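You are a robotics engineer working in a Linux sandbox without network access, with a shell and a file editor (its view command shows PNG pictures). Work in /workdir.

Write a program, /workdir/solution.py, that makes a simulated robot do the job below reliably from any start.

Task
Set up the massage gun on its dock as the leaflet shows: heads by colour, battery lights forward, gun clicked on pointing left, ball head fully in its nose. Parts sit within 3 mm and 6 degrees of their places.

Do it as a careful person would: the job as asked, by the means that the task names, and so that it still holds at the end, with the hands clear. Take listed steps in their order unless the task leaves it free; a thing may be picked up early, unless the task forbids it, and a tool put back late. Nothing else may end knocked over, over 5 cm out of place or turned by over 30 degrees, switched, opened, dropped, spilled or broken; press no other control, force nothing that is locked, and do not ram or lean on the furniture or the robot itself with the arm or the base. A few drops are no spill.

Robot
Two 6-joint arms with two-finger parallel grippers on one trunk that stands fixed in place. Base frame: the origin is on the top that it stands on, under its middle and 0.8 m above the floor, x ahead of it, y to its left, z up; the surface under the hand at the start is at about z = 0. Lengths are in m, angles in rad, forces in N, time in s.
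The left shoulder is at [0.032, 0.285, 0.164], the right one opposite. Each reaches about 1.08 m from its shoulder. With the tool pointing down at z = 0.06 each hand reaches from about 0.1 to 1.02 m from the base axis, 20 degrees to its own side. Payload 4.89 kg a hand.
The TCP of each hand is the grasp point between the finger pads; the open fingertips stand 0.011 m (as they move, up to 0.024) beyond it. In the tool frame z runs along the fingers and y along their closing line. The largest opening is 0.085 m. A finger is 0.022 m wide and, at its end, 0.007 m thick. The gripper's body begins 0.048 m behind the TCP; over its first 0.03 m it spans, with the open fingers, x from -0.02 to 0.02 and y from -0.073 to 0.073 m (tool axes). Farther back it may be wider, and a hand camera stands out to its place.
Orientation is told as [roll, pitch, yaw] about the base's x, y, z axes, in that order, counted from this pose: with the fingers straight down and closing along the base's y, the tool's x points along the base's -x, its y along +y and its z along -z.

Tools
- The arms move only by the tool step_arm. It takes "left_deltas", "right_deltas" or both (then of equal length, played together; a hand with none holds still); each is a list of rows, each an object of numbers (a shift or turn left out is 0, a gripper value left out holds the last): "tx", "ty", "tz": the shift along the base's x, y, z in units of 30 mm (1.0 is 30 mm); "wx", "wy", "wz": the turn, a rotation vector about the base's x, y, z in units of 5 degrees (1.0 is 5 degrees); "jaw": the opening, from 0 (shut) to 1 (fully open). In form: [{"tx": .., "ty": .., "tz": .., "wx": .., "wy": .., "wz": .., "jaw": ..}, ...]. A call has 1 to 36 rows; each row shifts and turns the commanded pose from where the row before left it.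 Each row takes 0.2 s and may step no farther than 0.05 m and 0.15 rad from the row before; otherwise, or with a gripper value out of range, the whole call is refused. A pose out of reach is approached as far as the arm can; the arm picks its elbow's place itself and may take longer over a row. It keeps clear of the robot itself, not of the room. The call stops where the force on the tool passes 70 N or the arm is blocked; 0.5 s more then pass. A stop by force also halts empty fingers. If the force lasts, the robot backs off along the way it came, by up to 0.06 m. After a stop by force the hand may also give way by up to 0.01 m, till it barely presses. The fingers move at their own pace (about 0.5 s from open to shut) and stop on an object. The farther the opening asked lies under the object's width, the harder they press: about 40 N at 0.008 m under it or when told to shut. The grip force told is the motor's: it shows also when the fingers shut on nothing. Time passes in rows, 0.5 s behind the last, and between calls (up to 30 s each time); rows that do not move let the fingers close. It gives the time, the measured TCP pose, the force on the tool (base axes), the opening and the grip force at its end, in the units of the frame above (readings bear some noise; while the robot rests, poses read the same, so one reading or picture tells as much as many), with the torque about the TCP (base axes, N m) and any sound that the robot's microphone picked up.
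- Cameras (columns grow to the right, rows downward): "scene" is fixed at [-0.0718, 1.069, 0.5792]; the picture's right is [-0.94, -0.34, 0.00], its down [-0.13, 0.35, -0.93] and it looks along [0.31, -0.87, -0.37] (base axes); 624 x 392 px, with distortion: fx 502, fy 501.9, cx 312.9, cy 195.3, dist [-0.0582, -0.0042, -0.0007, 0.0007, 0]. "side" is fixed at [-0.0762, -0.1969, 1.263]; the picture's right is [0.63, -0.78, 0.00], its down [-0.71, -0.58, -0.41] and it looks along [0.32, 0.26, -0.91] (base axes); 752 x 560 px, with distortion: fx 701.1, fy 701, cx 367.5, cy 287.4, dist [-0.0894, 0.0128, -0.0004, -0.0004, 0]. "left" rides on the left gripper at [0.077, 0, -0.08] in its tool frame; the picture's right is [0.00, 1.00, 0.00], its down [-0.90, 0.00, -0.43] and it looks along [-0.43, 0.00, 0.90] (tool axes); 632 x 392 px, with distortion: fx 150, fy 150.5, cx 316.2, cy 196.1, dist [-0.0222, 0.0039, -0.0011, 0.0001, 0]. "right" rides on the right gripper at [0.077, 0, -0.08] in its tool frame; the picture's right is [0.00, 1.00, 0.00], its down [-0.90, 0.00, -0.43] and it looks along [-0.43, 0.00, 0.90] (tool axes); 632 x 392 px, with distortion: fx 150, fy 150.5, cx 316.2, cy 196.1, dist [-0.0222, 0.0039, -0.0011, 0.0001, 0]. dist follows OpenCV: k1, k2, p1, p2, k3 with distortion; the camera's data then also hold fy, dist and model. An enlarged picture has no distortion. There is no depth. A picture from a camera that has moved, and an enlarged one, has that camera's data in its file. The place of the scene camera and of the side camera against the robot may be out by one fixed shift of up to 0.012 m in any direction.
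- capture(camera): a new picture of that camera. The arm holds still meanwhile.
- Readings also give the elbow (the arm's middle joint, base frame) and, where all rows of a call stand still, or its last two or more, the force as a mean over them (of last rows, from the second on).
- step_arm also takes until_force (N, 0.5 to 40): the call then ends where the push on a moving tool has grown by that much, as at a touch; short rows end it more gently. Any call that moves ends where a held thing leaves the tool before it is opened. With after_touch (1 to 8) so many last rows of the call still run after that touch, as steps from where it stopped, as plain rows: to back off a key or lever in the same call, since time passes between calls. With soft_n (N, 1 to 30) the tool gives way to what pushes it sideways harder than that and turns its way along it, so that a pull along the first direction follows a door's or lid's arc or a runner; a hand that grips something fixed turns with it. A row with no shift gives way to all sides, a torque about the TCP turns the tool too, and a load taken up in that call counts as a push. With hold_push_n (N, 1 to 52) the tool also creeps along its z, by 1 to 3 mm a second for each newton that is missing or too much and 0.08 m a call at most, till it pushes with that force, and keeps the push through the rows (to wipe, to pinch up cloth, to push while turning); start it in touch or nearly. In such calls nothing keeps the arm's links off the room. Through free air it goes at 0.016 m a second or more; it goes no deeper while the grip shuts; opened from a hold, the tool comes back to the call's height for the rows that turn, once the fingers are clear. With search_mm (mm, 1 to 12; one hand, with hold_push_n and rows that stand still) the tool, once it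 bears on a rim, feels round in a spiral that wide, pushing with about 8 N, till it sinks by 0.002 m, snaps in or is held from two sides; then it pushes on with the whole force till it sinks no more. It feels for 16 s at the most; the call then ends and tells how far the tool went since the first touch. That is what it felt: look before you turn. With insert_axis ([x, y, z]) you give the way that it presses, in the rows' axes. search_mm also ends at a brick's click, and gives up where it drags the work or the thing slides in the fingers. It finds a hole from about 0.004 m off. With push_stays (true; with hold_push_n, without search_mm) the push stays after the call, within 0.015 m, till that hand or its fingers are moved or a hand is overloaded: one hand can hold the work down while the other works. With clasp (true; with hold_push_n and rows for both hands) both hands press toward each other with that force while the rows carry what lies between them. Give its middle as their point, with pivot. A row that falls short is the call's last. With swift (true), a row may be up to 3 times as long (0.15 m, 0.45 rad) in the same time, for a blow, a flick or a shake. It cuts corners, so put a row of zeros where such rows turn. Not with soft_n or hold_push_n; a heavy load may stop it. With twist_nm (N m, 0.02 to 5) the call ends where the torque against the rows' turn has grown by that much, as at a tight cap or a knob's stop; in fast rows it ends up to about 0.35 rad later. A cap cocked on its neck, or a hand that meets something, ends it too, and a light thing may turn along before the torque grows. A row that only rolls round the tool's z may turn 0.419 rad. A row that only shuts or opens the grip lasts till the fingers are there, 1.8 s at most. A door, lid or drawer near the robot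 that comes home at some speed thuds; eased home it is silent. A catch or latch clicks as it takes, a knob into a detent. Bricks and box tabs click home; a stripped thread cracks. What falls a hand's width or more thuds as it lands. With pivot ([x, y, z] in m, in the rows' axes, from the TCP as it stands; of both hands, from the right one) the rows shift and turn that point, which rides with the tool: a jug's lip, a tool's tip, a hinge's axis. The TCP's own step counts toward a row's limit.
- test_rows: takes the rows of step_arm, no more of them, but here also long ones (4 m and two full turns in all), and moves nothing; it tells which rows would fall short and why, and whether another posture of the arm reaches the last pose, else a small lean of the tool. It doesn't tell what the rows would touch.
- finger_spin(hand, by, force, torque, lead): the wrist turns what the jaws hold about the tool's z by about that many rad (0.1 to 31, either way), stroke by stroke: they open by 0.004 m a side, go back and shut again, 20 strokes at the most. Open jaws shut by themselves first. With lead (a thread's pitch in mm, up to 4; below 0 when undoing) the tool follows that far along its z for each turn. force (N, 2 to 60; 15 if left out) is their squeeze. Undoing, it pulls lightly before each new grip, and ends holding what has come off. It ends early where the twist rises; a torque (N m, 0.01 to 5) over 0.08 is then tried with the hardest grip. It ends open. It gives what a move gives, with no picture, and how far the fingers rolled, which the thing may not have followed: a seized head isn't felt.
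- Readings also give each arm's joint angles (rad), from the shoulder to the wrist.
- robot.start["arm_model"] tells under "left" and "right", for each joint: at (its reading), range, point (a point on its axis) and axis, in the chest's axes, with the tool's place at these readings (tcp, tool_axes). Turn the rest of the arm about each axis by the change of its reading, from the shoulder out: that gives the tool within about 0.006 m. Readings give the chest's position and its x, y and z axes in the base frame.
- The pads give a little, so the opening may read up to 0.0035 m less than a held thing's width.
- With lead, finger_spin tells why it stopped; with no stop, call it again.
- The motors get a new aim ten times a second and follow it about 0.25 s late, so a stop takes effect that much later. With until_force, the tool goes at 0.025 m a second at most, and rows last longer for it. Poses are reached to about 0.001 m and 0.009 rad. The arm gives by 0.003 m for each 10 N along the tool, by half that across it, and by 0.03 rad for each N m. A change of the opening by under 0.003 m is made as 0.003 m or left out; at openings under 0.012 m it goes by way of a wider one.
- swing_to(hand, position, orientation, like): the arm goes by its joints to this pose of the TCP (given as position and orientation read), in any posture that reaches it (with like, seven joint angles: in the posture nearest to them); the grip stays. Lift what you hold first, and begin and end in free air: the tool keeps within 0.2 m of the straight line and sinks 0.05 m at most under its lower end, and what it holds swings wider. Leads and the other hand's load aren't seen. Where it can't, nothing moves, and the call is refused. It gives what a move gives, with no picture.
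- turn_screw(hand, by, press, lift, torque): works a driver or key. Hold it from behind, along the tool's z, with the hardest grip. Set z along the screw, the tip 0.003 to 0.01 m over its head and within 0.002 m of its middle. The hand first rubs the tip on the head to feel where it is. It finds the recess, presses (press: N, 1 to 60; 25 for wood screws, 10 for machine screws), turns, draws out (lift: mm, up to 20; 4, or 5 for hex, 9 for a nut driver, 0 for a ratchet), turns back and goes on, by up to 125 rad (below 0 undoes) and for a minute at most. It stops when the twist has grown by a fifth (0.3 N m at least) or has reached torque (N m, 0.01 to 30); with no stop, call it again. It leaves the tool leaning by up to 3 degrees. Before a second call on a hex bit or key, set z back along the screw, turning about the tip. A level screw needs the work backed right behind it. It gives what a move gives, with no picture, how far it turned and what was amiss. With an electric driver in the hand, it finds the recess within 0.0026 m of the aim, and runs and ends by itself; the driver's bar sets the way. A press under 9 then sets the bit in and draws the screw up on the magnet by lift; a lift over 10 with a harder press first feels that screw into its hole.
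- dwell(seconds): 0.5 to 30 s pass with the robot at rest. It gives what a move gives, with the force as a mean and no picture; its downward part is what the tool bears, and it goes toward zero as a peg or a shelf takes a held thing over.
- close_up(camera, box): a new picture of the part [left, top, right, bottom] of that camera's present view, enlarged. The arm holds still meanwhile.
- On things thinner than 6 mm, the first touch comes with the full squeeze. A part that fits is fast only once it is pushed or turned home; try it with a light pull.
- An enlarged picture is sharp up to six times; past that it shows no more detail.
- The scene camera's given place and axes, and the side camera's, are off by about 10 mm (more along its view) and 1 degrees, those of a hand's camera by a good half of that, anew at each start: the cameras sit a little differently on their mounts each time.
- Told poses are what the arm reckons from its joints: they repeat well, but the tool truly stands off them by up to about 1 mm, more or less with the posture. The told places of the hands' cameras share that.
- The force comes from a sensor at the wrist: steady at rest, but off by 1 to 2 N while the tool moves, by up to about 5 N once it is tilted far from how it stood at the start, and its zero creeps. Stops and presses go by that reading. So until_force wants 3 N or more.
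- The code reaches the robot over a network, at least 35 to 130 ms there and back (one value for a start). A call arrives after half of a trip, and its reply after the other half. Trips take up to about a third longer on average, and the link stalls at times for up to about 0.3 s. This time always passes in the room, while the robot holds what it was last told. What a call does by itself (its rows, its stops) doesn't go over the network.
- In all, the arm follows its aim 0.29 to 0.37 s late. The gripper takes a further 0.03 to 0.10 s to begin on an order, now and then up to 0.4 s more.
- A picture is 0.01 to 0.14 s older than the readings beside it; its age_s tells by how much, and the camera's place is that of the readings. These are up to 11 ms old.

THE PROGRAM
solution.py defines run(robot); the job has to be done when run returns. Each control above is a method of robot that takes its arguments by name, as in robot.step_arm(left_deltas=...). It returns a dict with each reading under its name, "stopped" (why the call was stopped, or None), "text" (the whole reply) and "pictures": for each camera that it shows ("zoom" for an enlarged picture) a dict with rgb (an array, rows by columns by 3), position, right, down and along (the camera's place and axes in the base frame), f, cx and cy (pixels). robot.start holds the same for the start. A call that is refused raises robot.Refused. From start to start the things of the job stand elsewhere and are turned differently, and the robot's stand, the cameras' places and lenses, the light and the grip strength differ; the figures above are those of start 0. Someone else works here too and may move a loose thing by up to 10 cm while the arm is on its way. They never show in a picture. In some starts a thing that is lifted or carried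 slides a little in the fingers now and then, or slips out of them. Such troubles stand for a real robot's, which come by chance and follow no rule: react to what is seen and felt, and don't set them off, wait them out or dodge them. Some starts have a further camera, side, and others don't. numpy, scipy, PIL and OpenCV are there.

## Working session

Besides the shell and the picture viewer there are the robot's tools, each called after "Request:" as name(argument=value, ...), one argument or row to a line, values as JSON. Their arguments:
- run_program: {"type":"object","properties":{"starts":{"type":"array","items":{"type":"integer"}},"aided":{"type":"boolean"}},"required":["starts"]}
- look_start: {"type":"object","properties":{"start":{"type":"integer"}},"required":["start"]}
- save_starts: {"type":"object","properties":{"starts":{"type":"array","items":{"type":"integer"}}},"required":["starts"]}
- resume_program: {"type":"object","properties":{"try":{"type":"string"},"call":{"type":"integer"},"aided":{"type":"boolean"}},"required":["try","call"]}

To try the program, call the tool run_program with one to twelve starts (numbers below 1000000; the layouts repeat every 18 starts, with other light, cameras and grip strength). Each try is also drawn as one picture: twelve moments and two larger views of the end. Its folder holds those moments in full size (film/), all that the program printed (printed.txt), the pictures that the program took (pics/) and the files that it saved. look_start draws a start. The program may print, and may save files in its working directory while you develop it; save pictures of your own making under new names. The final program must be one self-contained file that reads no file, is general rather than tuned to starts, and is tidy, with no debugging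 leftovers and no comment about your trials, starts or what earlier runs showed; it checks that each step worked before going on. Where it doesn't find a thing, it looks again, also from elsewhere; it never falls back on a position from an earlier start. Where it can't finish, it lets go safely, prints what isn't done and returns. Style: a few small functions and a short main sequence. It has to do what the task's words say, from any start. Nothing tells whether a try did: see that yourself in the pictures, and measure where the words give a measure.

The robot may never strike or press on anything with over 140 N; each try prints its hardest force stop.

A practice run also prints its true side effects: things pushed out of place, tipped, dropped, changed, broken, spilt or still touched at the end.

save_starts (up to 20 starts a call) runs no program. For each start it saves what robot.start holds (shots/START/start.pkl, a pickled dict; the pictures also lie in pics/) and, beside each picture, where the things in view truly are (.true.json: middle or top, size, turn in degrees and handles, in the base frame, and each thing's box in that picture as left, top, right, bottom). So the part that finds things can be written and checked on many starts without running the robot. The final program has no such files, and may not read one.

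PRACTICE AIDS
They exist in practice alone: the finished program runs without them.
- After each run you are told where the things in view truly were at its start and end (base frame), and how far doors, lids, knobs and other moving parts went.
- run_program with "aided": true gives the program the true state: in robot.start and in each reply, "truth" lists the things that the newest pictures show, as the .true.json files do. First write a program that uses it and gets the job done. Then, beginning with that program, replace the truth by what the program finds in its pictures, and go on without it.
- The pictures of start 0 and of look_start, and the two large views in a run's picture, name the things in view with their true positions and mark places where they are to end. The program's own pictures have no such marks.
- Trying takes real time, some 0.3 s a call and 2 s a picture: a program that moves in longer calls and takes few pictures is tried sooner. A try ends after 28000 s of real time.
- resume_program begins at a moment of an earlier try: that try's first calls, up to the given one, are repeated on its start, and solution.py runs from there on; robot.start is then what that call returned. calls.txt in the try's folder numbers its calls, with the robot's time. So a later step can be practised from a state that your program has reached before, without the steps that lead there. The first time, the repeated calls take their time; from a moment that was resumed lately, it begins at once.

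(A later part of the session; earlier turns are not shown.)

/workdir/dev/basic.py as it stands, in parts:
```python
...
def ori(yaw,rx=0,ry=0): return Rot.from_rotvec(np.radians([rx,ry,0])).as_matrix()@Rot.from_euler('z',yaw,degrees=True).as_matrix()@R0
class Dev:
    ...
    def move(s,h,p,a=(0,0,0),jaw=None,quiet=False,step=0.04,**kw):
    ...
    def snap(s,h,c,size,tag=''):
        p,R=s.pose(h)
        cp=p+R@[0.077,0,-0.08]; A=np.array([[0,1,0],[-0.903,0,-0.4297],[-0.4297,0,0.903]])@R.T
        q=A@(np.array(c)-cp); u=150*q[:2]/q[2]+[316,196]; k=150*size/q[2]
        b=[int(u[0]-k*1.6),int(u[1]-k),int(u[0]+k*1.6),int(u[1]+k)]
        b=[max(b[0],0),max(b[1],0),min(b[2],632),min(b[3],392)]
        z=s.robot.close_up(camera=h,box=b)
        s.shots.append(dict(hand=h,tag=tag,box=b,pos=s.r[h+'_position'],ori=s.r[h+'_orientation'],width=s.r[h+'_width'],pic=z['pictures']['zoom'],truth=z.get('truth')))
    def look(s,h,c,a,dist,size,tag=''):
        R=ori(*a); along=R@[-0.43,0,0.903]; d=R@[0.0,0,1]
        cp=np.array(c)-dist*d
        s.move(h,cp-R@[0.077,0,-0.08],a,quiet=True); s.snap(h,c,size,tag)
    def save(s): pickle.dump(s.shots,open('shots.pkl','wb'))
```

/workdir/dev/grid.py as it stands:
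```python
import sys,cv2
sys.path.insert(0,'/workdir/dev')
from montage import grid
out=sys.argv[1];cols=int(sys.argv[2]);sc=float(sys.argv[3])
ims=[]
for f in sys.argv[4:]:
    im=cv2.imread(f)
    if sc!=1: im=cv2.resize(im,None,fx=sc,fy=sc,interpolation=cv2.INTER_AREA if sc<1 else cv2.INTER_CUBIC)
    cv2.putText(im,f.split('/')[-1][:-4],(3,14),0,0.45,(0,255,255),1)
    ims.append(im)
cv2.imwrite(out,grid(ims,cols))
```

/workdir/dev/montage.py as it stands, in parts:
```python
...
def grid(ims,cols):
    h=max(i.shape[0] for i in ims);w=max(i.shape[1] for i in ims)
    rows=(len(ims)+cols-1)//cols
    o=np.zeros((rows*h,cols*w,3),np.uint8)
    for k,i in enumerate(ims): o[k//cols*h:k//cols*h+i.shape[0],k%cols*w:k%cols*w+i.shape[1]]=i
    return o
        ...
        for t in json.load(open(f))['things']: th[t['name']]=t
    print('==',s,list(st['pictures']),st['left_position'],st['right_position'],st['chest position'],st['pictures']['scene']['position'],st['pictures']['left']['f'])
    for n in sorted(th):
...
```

```bash
mkdir -p /workdir/src; cd /workdir
cat > src/a_base.py <<'E'
"""Sets up the massage gun on its dock: six heads by colour, battery, gun, ball head.

The hand cameras are calibrated on the dock. Every part is found by fitting its outline to
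pictures, carried with a grasp that is clear at both ends, and checked where it was put.
Poses are 4x4 matrices in the base frame and lengths are metres; shape tables are millimetres.
"""
import itertools

import cv2
import numpy as np
from scipy import ndimage
from scipy.spatial import ConvexHull
from scipy.spatial.transform import Rotation

MM = 0.001
UP = np.array([0.0, 0.0, 1.0])


class Trouble(Exception):
    """A step did not work out."""


# ---------------------------------------------------------------- poses

def pose(position=(0, 0, 0), axes=np.eye(3)):
    position, axes = np.asarray(position, float), np.asarray(axes, float)
    out = np.zeros(np.broadcast_shapes(position.shape[:-1], axes.shape[:-2]) + (4, 4))
    out[..., :3, :3], out[..., :3, 3], out[..., 3, 3] = axes, position, 1
    return out


def spin(axis, degrees):
    """The turn(s) about the x, y or z axis."""
    vector = np.multiply.outer(np.radians(degrees), np.eye(3)['xyz'.index(axis)])
    return pose(axes=Rotation.from_rotvec(vector).as_matrix())


def nudge(step):
    """The pose(s) for a shift followed by a rotation vector."""
    step = np.asarray(step, float)
    return pose(step[..., :3], Rotation.from_rotvec(step[..., 3:]).as_matrix())


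def shifted(poses, shift):
    return pose(shift) @ poses


def carry(poses, points):
    return points @ np.swapaxes(poses[..., :3, :3], -1, -2) + poses[..., None, :3, 3]


def inverse(poses):
    return np.linalg.inv(poses)


def length(vectors):
    return np.linalg.norm(vectors, axis=-1)


def unit(vectors):
    return vectors / np.maximum(length(vectors), 1e-9)[..., None]


def angle(a, b):
    return np.degrees(np.arccos(np.clip(np.sum(unit(a) * unit(b), -1), -1, 1)))


def apart(a, b):
    """Distance and angle in degrees between poses."""
    trace = np.sum(a[..., :3, :3] * b[..., :3, :3], (-1, -2))
    return length(a[..., :3, 3] - b[..., :3, 3]), np.degrees(np.arccos(np.clip((trace - 1) / 2, -1, 1)))


def ramp(value, low, high):
    return np.clip((value - low) / (high - low), 0, 1)


# ---------------------------------------------------------------- shapes

class Solid:
    """A convex piece of one colour."""

    def __init__(self, colour, corners):
        hull = ConvexHull(corners)
        self.colour = colour
        self.corners = hull.points[hull.vertices]
        self.planes = np.unique(hull.equations.round(6), axis=0)
        self.low, self.high = self.corners.min(0), self.corners.max(0)
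        self.middle = (self.low + self.high) / 2

    def distance(self, points):
        return (points @ self.planes[:, :3].T + self.planes[:, 3]).max(-1)

    def hides(self, eye, points):
        """Whether the solid lies between the eye and each of the points."""
        start = self.planes[:, :3] @ eye + self.planes[:, 3] + 0.15 * MM
        rate = (points - eye) @ self.planes[:, :3].T + 1e-12
        enter = np.where(rate < 0, -start / rate, 0).max(-1)
        leave = np.where(rate > 0, -start / rate, 1).min(-1)
        return np.maximum(enter, 0) < np.minimum(leave, 1)


def loft(colour, sections, at=(0, 0, 0), turn=np.eye(4), steps=7):
    """A solid through sections (z, radius) or (z, corner radius, half x, half y)."""
    arc = np.linspace(0, np.pi / 2, steps)
    corners = []
    for z, radius, *half in sections:
        quarter = np.subtract(half or [radius, radius], radius) + radius * np.c_[np.cos(arc), np.sin(arc)]
        corners += [np.c_[quarter * signs, np.full(steps, z)] for signs in itertools.product((1, -1), repeat=2)]
    return Solid(colour, (carry(turn, np.vstack(corners)) + at) * MM)


def block(xs, ys, zs, colour=None):
    return Solid(colour, np.array(list(itertools.product(xs, ys, zs))) * MM)


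def dome(z, radius, first=0):
    return [(z + radius * np.sin(a), radius * np.cos(a)) for a in np.radians(np.arange(first, 91, 15))]

E
cat > src/c_see.py <<'E'

# ---------------------------------------------------------------- seeing

PAINTS = {'red': (358, 12, 0.5), 'orange': (23, 10, 0.66), 'yellow': (47, 10, 0.55), 'green': (130, 35, 0.35),
          'blue': (212, 18, 0.42), 'purple': (268, 25, 0.3), 'pink': (335, 13, 0.38)}


def likeness(rgb, colour):
    """From 0 to 1, how well pixels match a colour."""
    hsv = cv2.cvtColor(rgb.reshape(-1, 1, 3), cv2.COLOR_RGB2HSV).reshape(rgb.shape)
    hue, saturation, value = np.moveaxis(hsv, -1, 0)
    if colour == 'black':
        return ramp(value, 0.42, 0.3) * ramp(saturation * value, 0.1, 0.05)
    if colour not in PAINTS:
        return ramp(saturation, 0.6, 0.4) * ramp(value, 0.12, 0.25)
    centre, spread, least = PAINTS[colour]
    off = np.abs((hue - centre + 180) % 360 - 180)
    return ramp(off, spread + 3, spread - 3) * ramp(saturation, least - 0.06, least + 0.06) * ramp(value, 0.08, 0.16)


class Camera:
    """What has been learnt of a hand camera: its mounting error and colour cast."""

    def __init__(self):
        self.error = np.zeros(6)
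        self.gains = np.ones(3, np.float32)


class View:
    """An enlarged picture, with the solids of the hand that took it."""

    def __init__(self, picture, camera, hand_solids=()):
        axes = Rotation.from_matrix(np.c_[picture['right'], picture['down'], picture['along']]).as_matrix()
        self.told, self.camera, self.hand_solids = pose(picture['position'], axes), camera, list(hand_solids)
        self.focal, self.centre = picture['f'], np.array([picture['cx'], picture['cy']])
        self.raw = cv2.GaussianBlur(picture['rgb'].astype(np.float32) / 255, (0, 0), 0.7)
        self.size = np.array(self.raw.shape[1::-1])
        self.maps = {}

    @property
    def pose(self):
        return self.told @ nudge(self.camera.error)

    def project(self, points):
        place = self.pose
        local = (points - place[:3, 3]) @ place[:3, :3]
        return local[..., :2] * (self.focal / np.maximum(local[..., 2:], 1e-3)) + self.centre

    def pixels_per_mm(self, point):
        return self.focal * MM / max((inverse(self.pose) @ np.r_[point, 1])[2], 0.03)

    def shows(self, pixels, margin=1):
        return np.all((pixels >= margin) & (pixels <= self.size - 1 - margin), -1)

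    def colours(self, pixels):
        pixels = pixels.astype(np.float32)
        return cv2.remap(self.raw, pixels, None, cv2.INTER_LINEAR, borderMode=cv2.BORDER_REPLICATE) * self.camera.gains

    def read(self, colour, pixels, blur):
        """The blurred likeness to a colour at pixels; with no colour, the log brightness."""
        key = colour, max(round(blur * 2) / 2, 0.5)
        if key not in self.maps:
            rgb = self.raw * self.camera.gains
            self.maps[key] = cv2.GaussianBlur(likeness(rgb, colour) if colour else np.log(rgb.max(-1) + 0.04), (0, 0), key[1])
        index = np.clip(pixels + 0.5, 0, self.size - 1).astype(int)
        return self.maps[key][index[..., 1], index[..., 0]]


def outline(solid, poses, view, count, sides):
    """Evenly spread points of the solid's outline at each pose: own coordinates, pixels, normals, spacing."""
    turn = np.linspace(0, 2 * np.pi, sides, endpoint=False)
    pixels = view.project(carry(poses, solid.corners)).astype(np.float32)
    first = (np.float32([np.cos(turn), np.sin(turn)]).T @ pixels.swapaxes(1, 2)).argmax(-1)
    second, row = np.roll(first, -1, 1), np.arange(len(poses))[:, None]
    sides = pixels[row, second] - pixels[row, first]
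    ends = np.cumsum(length(sides), 1)
    along = (np.arange(count) + 0.5) / count * ends[:, -1:]
    side = (along[..., None] > ends[:, None, :-1]).sum(-1)
    share = ((ends[row, side] - along) / np.maximum(length(sides[row, side]), 1e-6))[..., None]
    points = solid.corners[first[row, side]] * share + solid.corners[second[row, side]] * (1 - share)
    return points, view.project(carry(poses, points)), unit(sides[row, side])[..., ::-1] * [1, -1], ends[:, -1] / count


def edges_near(view, colour, pixels, normals, reach):
    """Along each normal, the offset in pixels of the likeliest edge of the colour, and its strength."""
    offsets = np.arange(-reach - 3, reach + 4)
    rgb = view.colours(pixels[:, None] + normals[:, None] * offsets[:, None])
    level = np.sqrt(rgb + 0.01)
    slope = length(level[:, 4:-2] - level[:, 2:-4])
    like = likeness(rgb, colour)
    inside, outside = like[:, :-6], like[:, 6:]
    if colour == 'black':
        gate = np.maximum(inside, 0.3) * ramp(rgb[:, 6:].max(-1) / (rgb[:, :-6].max(-1) + 1e-3), 1.0, 1.2)
    else:
        gate = inside * (1 - outside) if colour in PAINTS else inside
    peaks = slope >= ndimage.maximum_filter1d(slope, 3, axis=1)
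    peaks[:, [0, -1]] = False
    strength = peaks * gate * slope ** 2 / (slope ** 2 + 0.035 ** 2)
    best = np.clip((strength * np.exp(-0.7 * (offsets[3:-3] / reach) ** 2)).argmax(1), 1, 2 * reach - 1)
    row = np.arange(len(best))
    before, at, after = (slope[row, best + k] for k in (-1, 0, 1))
    return best - reach + np.clip(0.5 * (after - before) / (2 * at - before - after + 1e-9), -1, 1), strength[row, best]


class Match:
    """The visible outline of a thing in one view, paired with the edges found near it."""

    def __init__(self, solids, place, view, others, reach_mm):
        self.view, eye, rows = view, view.pose[:3, 3], []
        self.scale = view.pixels_per_mm(place[:3, 3])
        reach = int(reach_mm * self.scale) + 3
        covers = [(solid, place) for solid in solids] + list(others) + view.hand_solids
        for solid in solids:
            count = int(np.clip(1600 * length(solid.high - solid.low), 16, 160))
            points, pixels, normals, spacing = (a[0] for a in outline(solid, place[None], view, count, 72))
            seen = view.shows(pixels, 4) & ~hidden(eye, carry(place, points), [c for c in covers if c[0] is not solid])
            for twin in (s for s in solids if s is not solid and s.colour == solid.colour):
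                seen &= ~twin.hides(*carry(inverse(place), eye[None]), beyond(eye, place, points))
            if seen.any():
                offset, strength = edges_near(view, solid.colour, pixels[seen], normals[seen], reach)
                goal = np.sum(pixels[seen] * normals[seen], -1) + offset
                rows.append(np.c_[points[seen], normals[seen], goal, strength, np.full(len(goal), spacing / self.scale)])
        rows = np.vstack(rows + [np.zeros((0, 8))])
        self.points, self.normals, (self.goal, self.strength, self.span) = rows[:, :3], rows[:, 3:5], rows[:, 5:].T

    def misfit(self, place):
        """How far in mm each outline point lies from its edge."""
        return (np.sum(self.view.project(carry(place, self.points)) * self.normals, -1) - self.goal) / self.scale


def beyond(eye, place, points):
    """The points, in own coordinates, moved farther along their lines of sight."""
    return 2 * points - carry(inverse(place), eye[None])


def hidden(eye, points, covers):
    out = np.zeros(len(points), bool)
    for solid, place in covers:
        local = carry(inverse(place), np.vstack([eye, points]))
        rays = unit(local[1:] - local[0])
        near = length(np.cross(rays, solid.middle - local[0])) < length(solid.high - solid.middle)
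        if near.any():
            out[near] |= solid.hides(local[0], local[1:][near])
    return out


def settle(residuals, weights, start, spread, softness):
    """Robust least squares on residuals in mm, with a prior of the given spread around zero."""
    state = np.array(start, float)
    for _ in range(3):
        now = residuals(state)
        slopes = np.array([residuals(state + step) - now for step in 1e-5 * np.eye(len(state))]).T / 1e-5
        trust = slopes.T * weights / (1 + (now / softness) ** 2) ** 2
        state -= np.linalg.solve(trust @ slopes + np.diag(spread ** -2.0), trust @ now + state / spread ** 2)
    return state


def fit(solids, guess, views, others=(), spread=(0.02,) * 3 + (0.5,) * 3, reaches=(5, 3, 1.5, 0.8)):
    """Moves a pose till the outline lies on edges. Gives it with the matched and the visible length in mm."""
    state, spread = np.zeros(6), np.array(spread, float)
    for reach in reaches:
        matches = [Match(solids, guess @ nudge(state), view, others, reach) for view in views]
        weights = np.concatenate([m.strength * m.span * min(m.scale, 2.5) for m in matches]) / 4
        state = settle(lambda s: np.concatenate([m.misfit(guess @ nudge(s)) for m in matches]), weights, state, spread,
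                       0.3 + 0.7 * reach)
    place = guess @ nudge(state)
    hits = sum(np.sum(m.span * ramp(m.strength, 0.1, 0.4) * (abs(m.misfit(place)) < 0.6 + 0.6 / m.scale)) for m in matches)
    return place, hits, sum(m.span.sum() for m in matches)

E
cat > dev/dims.py <<'E'
import sys,pickle
exec(open('/workdir/src/a_base.py').read()+open('/workdir/src/c_see.py').read())
sys.path.insert(0,'/workdir/dev')
from montage import grid
def overlay(view,items,others=(),crop=None):
    im=(view.raw[...,::-1]*255).astype(np.uint8).copy()
    for solids,place in items:
        m=Match(solids,place,view,others,0.8)
        uv=view.project(carry(place,m.points)); ok=(m.strength>0.25)&(abs(m.misfit(place))<0.6+0.6/m.scale)
        for p,o in zip(uv,ok): cv2.circle(im,tuple((p*16).astype(int)),14,(255,255,0) if o else (0,0,255),-1,cv2.LINE_AA,4)
    return im
def fitdims(make,d0,place,views,others=(),free_view=0.0004,spread=(0.003,)*3+(0.03,)*3,reaches=(2.5,1.5,1,0.6,0.6),dspread=2.0):
    """joint fit of dims (mm) and pose; each view gets its own small shift"""
    d0=np.array(d0,float); nd=len(d0); nv=len(views)
    x=np.zeros(nd+6+3*nv); sp=np.r_[np.full(nd,dspread),spread,np.full(3*nv,free_view)]
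    P=lambda x,k: shifted(place@nudge(x[nd:nd+6]),x[nd+6+3*k:nd+9+3*k])
    for reach in reaches:
        sol=make(*(d0+x[:nd])); M=[Match(sol,P(x,k),v,others,reach) for k,v in enumerate(views)]
        # sensitivity of outline to dims through support function
        def support(sols,k,m,own):
            pl=P(x,k); out=np.zeros(len(m.points))
            for i,s in enumerate(sols):
                h=(m.view.project(carry(pl,s.corners))@m.normals.T).max(0); out[own==i]=h[own==i]
            return out/m.scale
        owns=[np.argmin([abs(s.distance(m.points)) for s in sol],0) for m in M]
        owns=[np.argmin([abs((m.view.project(carry(P(x,k),s.corners))@m.normals.T).max(0)-np.sum(m.view.project(carry(P(x,k),m.points))*m.normals,-1))/m.scale+100*abs(s.distance(m.points)) for s in sol],0) for k,m in enumerate(M)]
        base=np.concatenate([support(sol,k,m,owns[k]) for k,m in enumerate(M)]); J=[]
        for i in range(nd):
            d=d0+x[:nd]; d[i]+=0.2; s2=make(*d); J.append((np.concatenate([support(s2,k,m,owns[k]) for k,m in enumerate(M)])-base)/0.2)
        J=np.array(J).T.reshape(len(base),nd); x0=x.copy()
        w=np.concatenate([m.strength*m.span for m in M])*4
        res=lambda y:np.concatenate([m.misfit(P(y,k)) for k,m in enumerate(M)])+J@(y[:nd]-x0[:nd])
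        x=settle(res,w,x,sp,0.2+0.6*reach)
    r=res(x); sol=make(*(d0+x[:nd]))
    print('dims',(d0+x[:nd]).round(2).tolist(),'pos',(place@nudge(x[nd:nd+6]))[:3,3].round(4),'rot',np.degrees(x[nd+3:nd+6]).round(1),'med',np.median(abs(r)).round(3))
    return [overlay(v,[(sol,P(x,k))],others) for k,v in enumerate(views)]
def calibrate(dock,place,views,cam):
    x=np.zeros(10); x[:6]=cam.error
    for reach in (8,4,2,1,1):
        P=lambda x: place@nudge([x[6],x[7],x[8],0,0,x[9]])
        cam.error=x[:6]; M=[Match(dock,P(x),v,(),reach) for v in views]
        def res(y):
            cam.error=y[:6]; return np.concatenate([m.misfit(P(y)) for m in M])
        x=settle(res,np.concatenate([m.strength*m.span for m in M])/4,x,np.array([.01]*3+[.02]*3+[.01,.01,.0003,.1]),0.3+0.7*reach)
    print('cam',(x[:3]*1000).round(2),np.degrees(x[3:6]).round(2),'dock',(x[6:9]*1000).round(2),np.degrees(x[9]).round(2),'med',np.median(abs(res(x))).round(3))
    return P(x)
def dock(hx=62,hy=135,cr=15,r=21.2,rx=29,y0=-102,y1=-45,y2=12):
    return [loft('white',[(-34,cr,hx,hy),(0,cr,hx,hy)])]+[loft(c,[(0,r),(0.2,r)],(x,y,0),steps=9) for c,x,y in [('green',rx,y0),('orange',rx,y1),('blue',rx,y2),('red',-rx,y0),('yellow',-rx,y1),('purple',-rx,y2)]]
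E
cat > /tmp/g.py <<'E'
exec(open('dev/dims.py').read())
for f in ('006','007'):
    S=pickle.load(open(f'runs/{f}_start4/shots.pkl','rb')); cam=Camera()
    V=[View(s['pic'],cam) for s in S if s['tag']=='dock']
    D=calibrate(dock(),pose([0.265,0,0.043]),V,cam)
    ims=fitdims(dock,[62,135,15,21.2,29,-102,-45,12],D,V)
cv2.imwrite('view/a.png',grid(ims[:4],2))
E
time python3 /tmp/g.py
```

```text
cam [ 1.22 -1.81  2.08] [-0.94  0.37 -0.12] dock [-0.37 -0.06 -0.22] -0.19 med 0.133
dims [62.17, 135.54, 16.2, 21.45, 29.14, -102.55, -45.23, 12.08] pos [2.647e-01 1.000e-04 4.190e-02] rot [-0.   0.1  0. ] med 0.047
cam [ 2.96 -3.   15.77] [ 0.25 -1.09 -0.09] dock [-0.71  0.78 -0.35] -0.34 med 0.156
dims [61.99, 135.19, 16.18, 21.41, 29.05, -102.32, -45.19, 11.95] pos [0.2642 0.0009 0.0424] rot [-0.  -0.1  0. ] med 0.046
real	0m4.209s
user	0m5.405s
sys	0m0.273s
```

View /workdir/view/a.png

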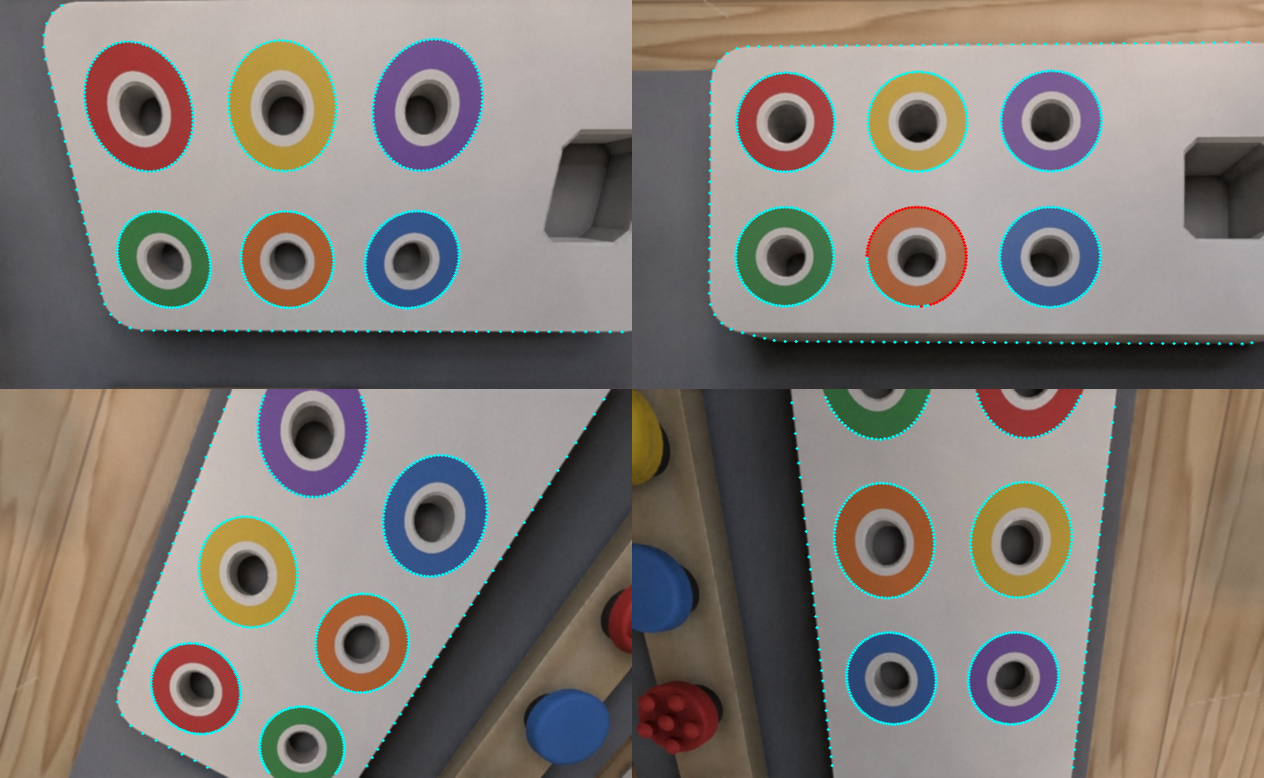

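```bash
cd /workdir; sed -i 's/def dock(hx=62,hy=135,cr=15,r=21.2/def dock(hx=62,hy=135,cr=16,r=21.35/' dev/dims.py
cat dev/basic.py > solution.py; cat >> solution.py <<'E'
def run(robot):
    d=Dev(robot)
    def go(h,p,a=(0,0,0),**k):
        d.move(h,p,a,quiet=True,**k)
        P,R=d.pose(h); e=np.array(p)-P; w=Rot.from_matrix(ori(*a)@R.T).as_rotvec()
        if np.linalg.norm(e)<0.03 and np.linalg.norm(w)<0.12:
            d.r=robot.step_arm(**{h+'_deltas':[dict(zip(['tx','ty','tz','wx','wy','wz'],map(float,np.r_[e/0.03,np.degrees(w)/5]))),{}]})
        else: print('off',e,w)
    go('right',[0.45,-0.3,0.36]); go('right',[0.4,-0.6,0.36])
    go('left',[0.4,0.45,0.32])
    D=np.array([0.265,-0.01,0.042])
    for a,dist in [((0,0,0),0.2),((0,0,25),0.3),((-60,0,0),0.25),((90,0,0),0.15),((0,25,0),0.2),((170,-25,0),0.2)]:
        d.look('right',D,a,dist,0.09,'dock')
    view=np.array([0.36,-0.16,0.17])
    go('right',[0.36,-0.2,0.25],(90,0,0)); go('right',view,(90,45,0))
    def show(name,dz,size):
        for yaw,rx in ((90,0),(0,0),(-40,25)):
            go('left',[0.36,0.06,0.2],(yaw,-rx,0))
            d.snap('right',[0.36,0.06-dz*np.sin(np.radians(rx))*-1,0.2+dz],size,name)
            d.shots[-1]['other']=(d.r['left_position'],d.r['left_orientation'],d.r['left_width'])
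        P,R=d.pose('left'); d.snap('left',P-R[:,2]*dz,size,name+'_own')
    for name,y,top,w in [('bullet',0.138,0.081,25),('wedge',0.082,0.079,32),('spiked',0.027,0.068,32),('flat',-0.028,0.061,34),('cushion',-0.083,0.069,34),('fork',-0.138,0.080,18)]:
        yaw=0 if name=='wedge' else -90
        tip={'bullet':0.048,'wedge':0.05,'spiked':0.047,'flat':0.047,'cushion':0.05,'fork':0.046}[name]
        if name=='spiked': go('right',[0.36,-0.45,0.3],(90,45,0))
        go('left',[0.395,y,0.2],(yaw,0,0),jaw=(w+11)/85); go('left',[0.395,y,tip+0.023],(yaw,0,0))
        d.move('left',[0.395,y,tip+0.023],(yaw,0,0),jaw=(w-6)/85); print(name,d.r['left_width'],d.r['left_gripper_force'],d.r['left_contact_force'])
        go('left',[0.395,y,0.2],(yaw,0,0)); print(d.r['left_contact_force'])
        go('left',[0.36,0.06,0.2],(yaw,0,0)); go('right',view,(90,45,0))
        show(name,0.047-tip-0.023,0.042)
        go('right',[0.36,-0.3,0.3],(90,45,0));go('right',[0.36,-0.45,0.3],(90,45,0))
        go('left',[0.395,y,0.2],(yaw,0,0)); go('left',[0.395,y,tip+0.05],(yaw,0,0)); d.move('left',[0.395,y,tip+0.023],(yaw,0,0),until_force=8)
        d.move('left',d.cmd['left'][:3],(yaw,0,0),jaw=(w+11)/85,quiet=True); go('left',[0.395,y,0.2],(yaw,0,0))
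    d.save()
E
cat > /tmp/g.py <<'E'
exec(open('dev/dims.py').read())
S=pickle.load(open(f'runs/006_start4/shots.pkl','rb')); cam=Camera()
VV=lambda t:[View(s['pic'],cam) for s in S if s['tag']==t]
D=calibrate(dock(),pose([0.265,0,0.043]),VV('dock'),cam)
def ball(rs,ch,zs,rc,zc,R,zb): return [loft('black',[(0,rs-ch),(ch,rs),(zs,rs)]),loft('black',[(zs,rc),(zc,rc)]),loft('pink',dome(zb,R,-60))]
ims=fitdims(ball,[8,1.3,18,11.5,30,18,46],pose([0.25,0.199,0.029])@spin('x',-90),VV('ball'))
def battery(hx,hy,cr,zb,px,py,pr,zt,ch,lw,l0,l1):
    return [loft('silver',[(0,cr,hx,hy),(zb,cr,hx,hy)]),loft('black',[(zb,pr,px,py),(zt-ch,pr,px,py),(zt,pr-ch,px-ch,py-ch)]),block((-lw,lw),(-hy-0.3,-hy),(l0,l1),'black')]
ims+=fitdims(battery,[18,19,7,84,13.5,14,5,100,1,6,48,76],pose([0.448,0.267,0.009])@spin('z',-1),VV('battery'),spread=(.003,.003,.0003,.01,.01,.05))
def gun(R,back,ch,b0,b1,c0,c1,cr,nose,nr,hx,hy,hr,hz):
    t=spin('y',90)
    return [loft('black',[(-back,R-ch),(-back+ch,R),(-b0,R)][::1] if 0 else [(back,R-ch),(back-ch,R),(-b0,R)],(0,0,64),t),loft('pink',[(-b0,R+.2),(-b1,R+.2)],(0,0,64),t),loft('black',[(-b1,R),(-c0,R),(-c1,cr)],(0,0,64),t),loft('silver',[(-c1,nr),(-nose,nr)],(0,0,64),t),loft('black',[(0,hr,hx,hy),(hz,hr,hx,hy)])]
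ims+=fitdims(gun,[24,52,3,22,28,39,52,16,76,13,18,19,7,44],pose([0.29,-0.232,0.009]),VV('gun'),reaches=(6,4,2.5,1.5,1,0.6,0.6),dspread=4,spread=(.005,.003,.0003,.01,.01,.05))
cv2.imwrite('view/a.png',grid(ims[:9],3))
E
time python3 /tmp/g.py
```

```text
cam [ 1.27 -1.87  1.93] [-0.96  0.36 -0.13] dock [-0.38 -0.09 -0.2 ] -0.19 med 0.094
dims [7.92, 1.15, 18.03, 11.47, 30.02, 18.18, 46.05] pos [0.2496 0.1987 0.0287] rot [ 0.3  0.2 -0.4] med 0.056
dims [17.81, 20.0, 9.03, 81.89, 11.5, 13.52, 5.47, 98.99, -0.44, 5.91, 48.79, 72.66] pos [0.4479 0.267  0.0089] rot [ 0.1 -0.  -0.1] med 0.126
dims [23.77, 51.18, 4.19, 21.74, 27.88, 41.51, 53.61, 14.9, 76.28, 12.4, 16.71, 19.92, 7.45, 43.97] pos [ 0.2893 -0.232   0.0092] rot [-0.   0.2 -0.2] med 0.119
real	0m2.929s
user	0m3.789s
sys	0m0.132s
```

View /workdir/view/a.png

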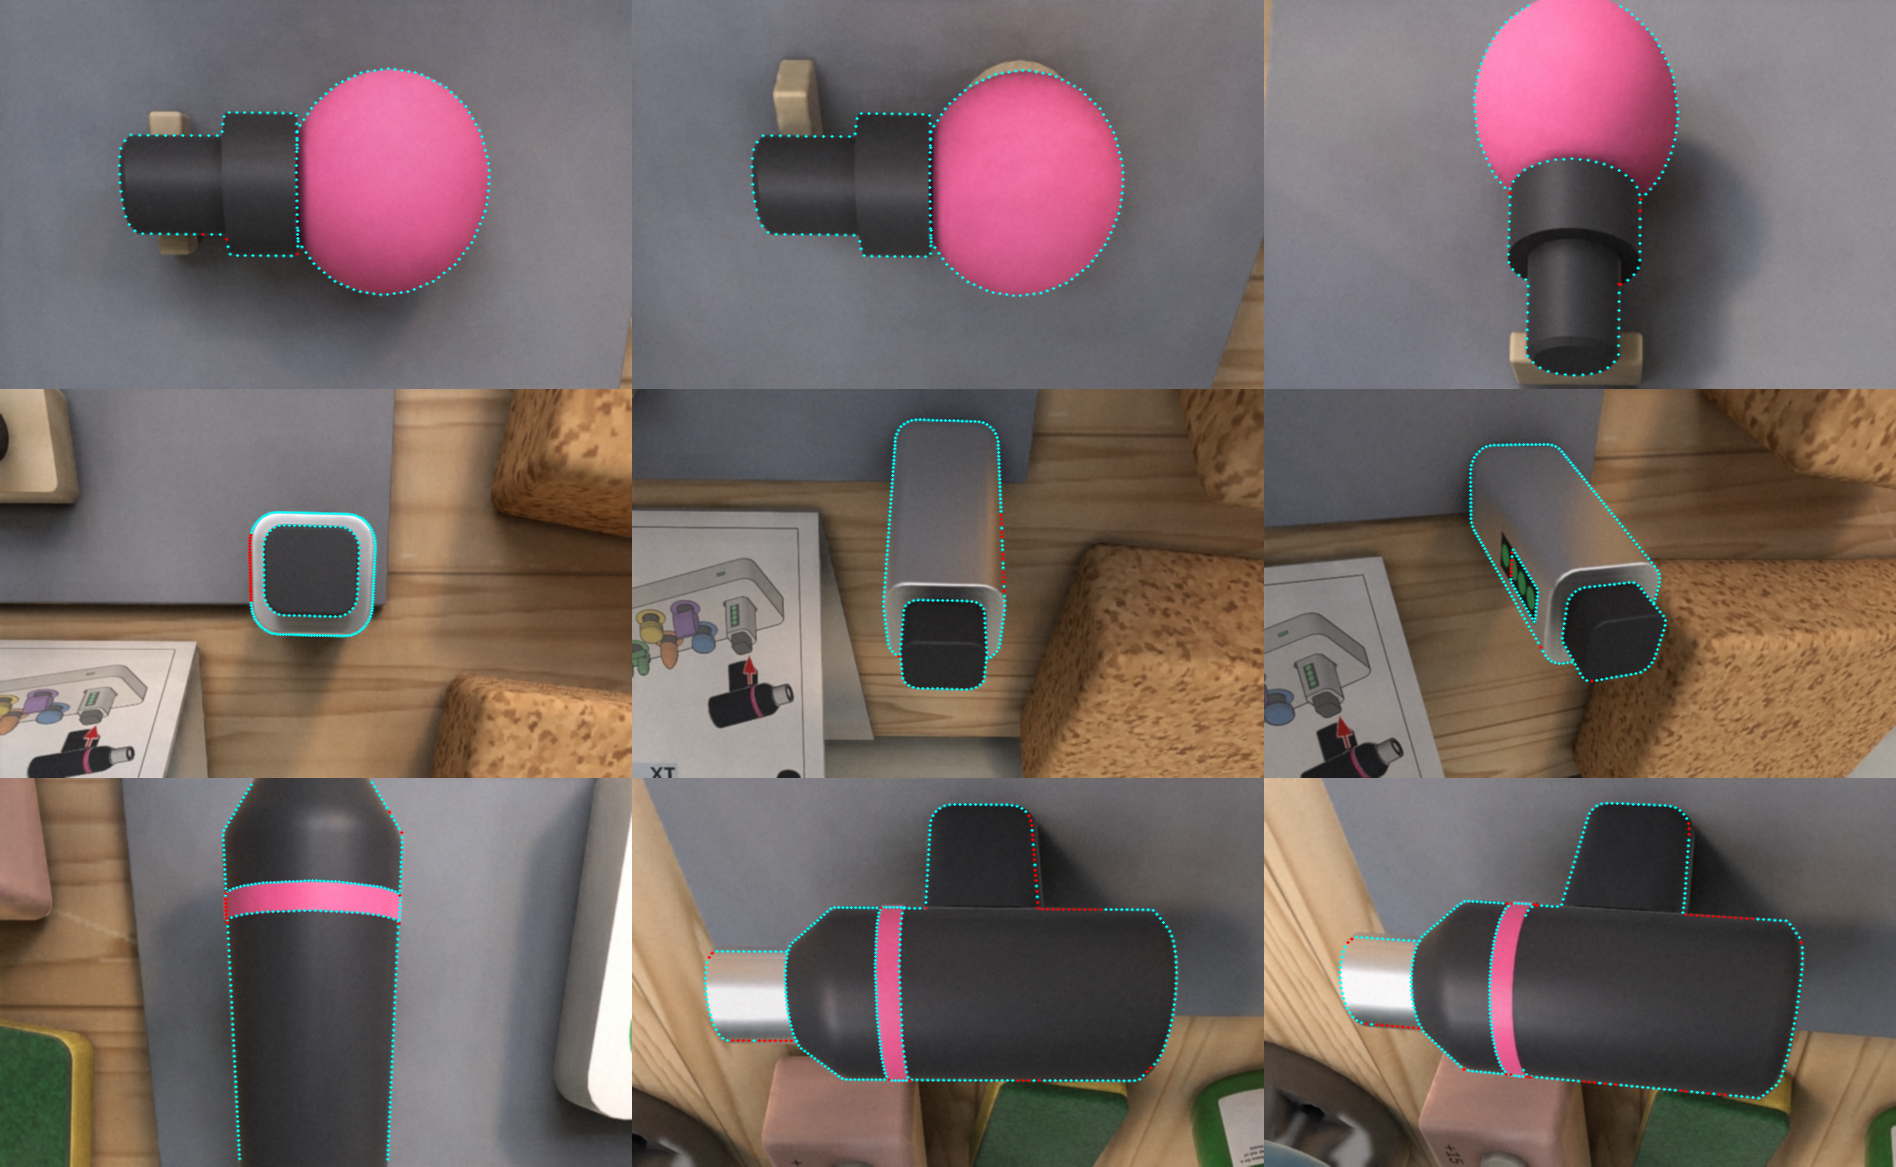

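Request:
run_program(
  starts=[4],
)

```text
start 4: the program ran to its end; ended at 347 s after 222 calls; force stops 0; side effects: none; picture: runs/008_start4/film.png
truly, at the start (base frame, m): flat massage head middle [0.395, -0.028, 0.037], turned -90.0 degrees; bullet massage head middle [0.395, 0.138, 0.047], turned -90.0 degrees; fork massage head middle [0.395, -0.138, 0.047], turned -90.0 degrees; wedge massage head middle [0.395, 0.082, 0.046], turned -90.0 degrees; cushion massage head middle [0.395, -0.083, 0.041], turned -90.0 degrees; spiked massage head middle [0.395, 0.027, 0.041], turned -90.0 degrees; battery pack middle [0.448, 0.267, 0.059], turned -1.0 degrees; ball massage head middle [0.25, 0.231, 0.029], turned -90.0 degrees; massage gun middle [0.278, -0.232, 0.053], turned 0.0 degrees; mat spray trigger middle [0.41, -0.369, 0.18], turned to -0.0 degrees (shut 0.0, open 20.0); foam roller middle [0.58, -0.41, 0.165], turned 0.0 degrees; mat spray middle [0.44, -0.365, 0.112], turned 8.0 degrees; massage gun leaflet middle [0.568, 0.0, 0.133], turned -90.0 degrees; sponge middle [0.325, -0.375, 0.016]; add key middle [0.231, -0.355, 0.059], slid to -0.0 (shut 0.0, open 0.002); start key middle [0.231, -0.395, 0.059], slid to -0.0 (shut 0.0, open 0.002)
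truly, at the end (base frame, m): flat massage head middle [0.395, -0.027, 0.037], turned -90.0 degrees; bullet massage head middle [0.395, 0.138, 0.047], turned -90.0 degrees; fork massage head middle [0.395, -0.137, 0.047], turned -90.0 degrees; wedge massage head middle [0.396, 0.082, 0.046], turned -90.0 degrees; cushion massage head middle [0.395, -0.083, 0.041], turned -90.0 degrees; spiked massage head middle [0.395, 0.028, 0.041], turned -90.0 degrees; battery pack middle [0.448, 0.267, 0.059], turned -1.0 degrees; ball massage head middle [0.25, 0.231, 0.029], turned -90.0 degrees; massage gun middle [0.278, -0.232, 0.053], turned 0.0 degrees; mat spray trigger middle [0.41, -0.369, 0.18], turned to -0.0 degrees (shut 0.0, open 20.0); massage gun leaflet middle [0.568, 0.0, 0.133], turned -90.0 degrees; massage gun work board middle [0.32, 0.0, 0.016], turned -90.0 degrees; mat spray middle [0.44, -0.365, 0.112], turned 8.0 degrees; charging dock middle [0.265, 0.0, 0.026], turned -90.0 degrees; foam roller middle [0.58, -0.41, 0.165], turned 0.0 degrees; clear key middle [0.231, -0.435, 0.059], slid to -0.0 (shut 0.0, open 0.002)
truly, parts that move: mat spray trigger turns from 0 (shut) to 20 (open) degrees: -0 at the start, -0 to -0 on the way, -0 at the end; add key slides from 0 (shut) to 2 (open) mm: -0 at the start, -0 to -0 on the way, -0 at the end; start key slides from 0 (shut) to 2 (open) mm: -0 at the start, -0 to -0 on the way, -0 at the end; middle bench drawer slides from 0 (shut) to 360 (open) mm: 0 at the start, 0 to 0 on the way, 0 at the end; clear key slides from 0 (shut) to 2 (open) mm: -0 at the start, -0 to -0 on the way, -0 at the end
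move left [0.395 0.138 0.071] [0.3958, 0.1386, 0.0711] [0.003, 0.005, -1.57] None 50.8 [0.3, 0.2, 0.4] 0.0248
bullet 0.0248 25.2 [0.3, 0.2, 0.4]
[0.2, 0.6, -1.2]
move left [0.395 0.138 0.071] [0.396, 0.1377, 0.0869] [-0.003, 0.002, -1.574] stopped in row 1 (left hand): the force on the tool changed by as much as was asked; the commanded pose now lies on the row's line, as far along as the tool got 88.1 [0.1, 0.0, 0.1] 0.0248
move left [0.395 0.082 0.073] [0.3943, 0.0817, 0.0733] [0.001, -0.004, -0.003] None 100.9 [-0.4, -0.4, -0.5] 0.032
wedge 0.032 25.0 [-0.4, -0.4, -0.5]
[-0.5, -0.3, -1.1]
move left [0.395 0.082 0.073] [0.3954, 0.0822, 0.0735] [0.002, 0.002, 0.0] None 137.2 [0.0, 0.4, -0.2] 0.032
move left [0.395 0.027 0.07 ] [0.395, 0.0266, 0.0699] [0.0, 0.004, -1.576] None 152.5 [0.1, -0.4, 0.3] 0.0315
spiked 0.0315 21.0 [0.1, -0.4, 0.3]
[0.0, -0.2, -0.6]
move left [0.395 0.027 0.07 ] [0.3941, 0.027, 0.0701] [0.005, -0.005, -1.571] None 191.6 [-0.4, 0.2, 0.2] 0.0315
move left [ 0.395 -0.028  0.07 ] [0.3947, -0.0281, 0.0699] [0.005, -0.005, -1.571] None 202.4 [-0.4, -0.5, -0.2] 0.034
flat 0.034 20.7 [-0.4, -0.5, -0.2]
[-0.7, -0.2, -0.9]
move left [ 0.395 -0.028  0.07 ] [0.3947, -0.0279, 0.0701] [-0.002, 0.007, -1.569] None 241.8 [-1.0, -0.3, 1.1] 0.034
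move left [ 0.395 -0.083  0.073] [0.395, -0.0827, 0.073] [0.002, -0.002, -1.569] None 252.7 [-0.3, -0.7, 0.6] 0.034
cushion 0.034 22.2 [-0.3, -0.7, 0.6]
[-0.2, 0.1, -1.7]
move left [ 0.395 -0.083  0.073] [0.395, -0.0829, 0.0735] [0.003, -0.002, -1.576] None 292.1 [-0.5, -0.2, 0.0] 0.034
move left [ 0.395 -0.138  0.069] [0.3951, -0.1376, 0.0698] [0.003, -0.002, -1.567] None 303.0 [-0.3, -0.4, 0.3] 0.0168
fork 0.0168 19.5 [-0.3, -0.4, 0.3]
[-0.2, -0.2, -0.9]
move left [ 0.395 -0.138  0.069] [0.3949, -0.1377, 0.0695] [0.004, 0.0, -1.571] None 342.7 [-0.5, 0.5, 1.1] 0.0168
```

```bash
cd /workdir
cat > /tmp/g.py <<'E'
exec(open('dev/dims.py').read())
S=pickle.load(open(f'runs/008_start4/shots.pkl','rb')); cam=Camera()
VV=lambda t:[View(s['pic'],cam) for s in S if s['tag']==t]
D=calibrate(dock(),pose([0.265,0,0.043]),VV('dock'),cam)
R0=np.diag([-1.,1,-1]); ims=[]
for name,tip in {'bullet':0.048,'wedge':0.05,'spiked':0.047,'flat':0.047,'cushion':0.05,'fork':0.046}.items():
    for s in [s for s in S if s['tag']==name][:2]:
        v=View(s['pic'],cam); tp=np.array(s['other'][0]); base=tp-[0,0,tip+0.023-0.013]
        u,w=np.meshgrid(np.arange(300),np.arange(450)); sc=6
        X=base+np.stack([(u-150)/sc,0*u,72-w/sc],-1)/1000
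        im=v.colours(v.project(X))[...,::-1]; im=(255*im**0.7).astype(np.uint8).copy()
        for g in range(0,71,10):
            r=int((72-g)*sc); cv2.line(im,(0,r),(300,r),(0,200,0),1); cv2.putText(im,str(g),(0,r-2),0,0.35,(0,0,255))
        for g in range(-20,21,10): cv2.line(im,(150+g*sc,0),(150+g*sc,450),(0,200,0),1)
        ims.append(im)
cv2.imwrite('view/a.png',grid(ims,6))
E
python3 /tmp/g.py; python3 dev/grid.py view/b.png 3 0.7 $(ls runs/008_start4/pics/*zoom.png | sed -n '10p;14p;18p;22p;26p;30p')
```

```text
cam [ 2.63 -3.38 15.19] [ 0.1  -1.08  0.08] dock [-0.77  0.65 -0.33] -0.5 med 0.1
```

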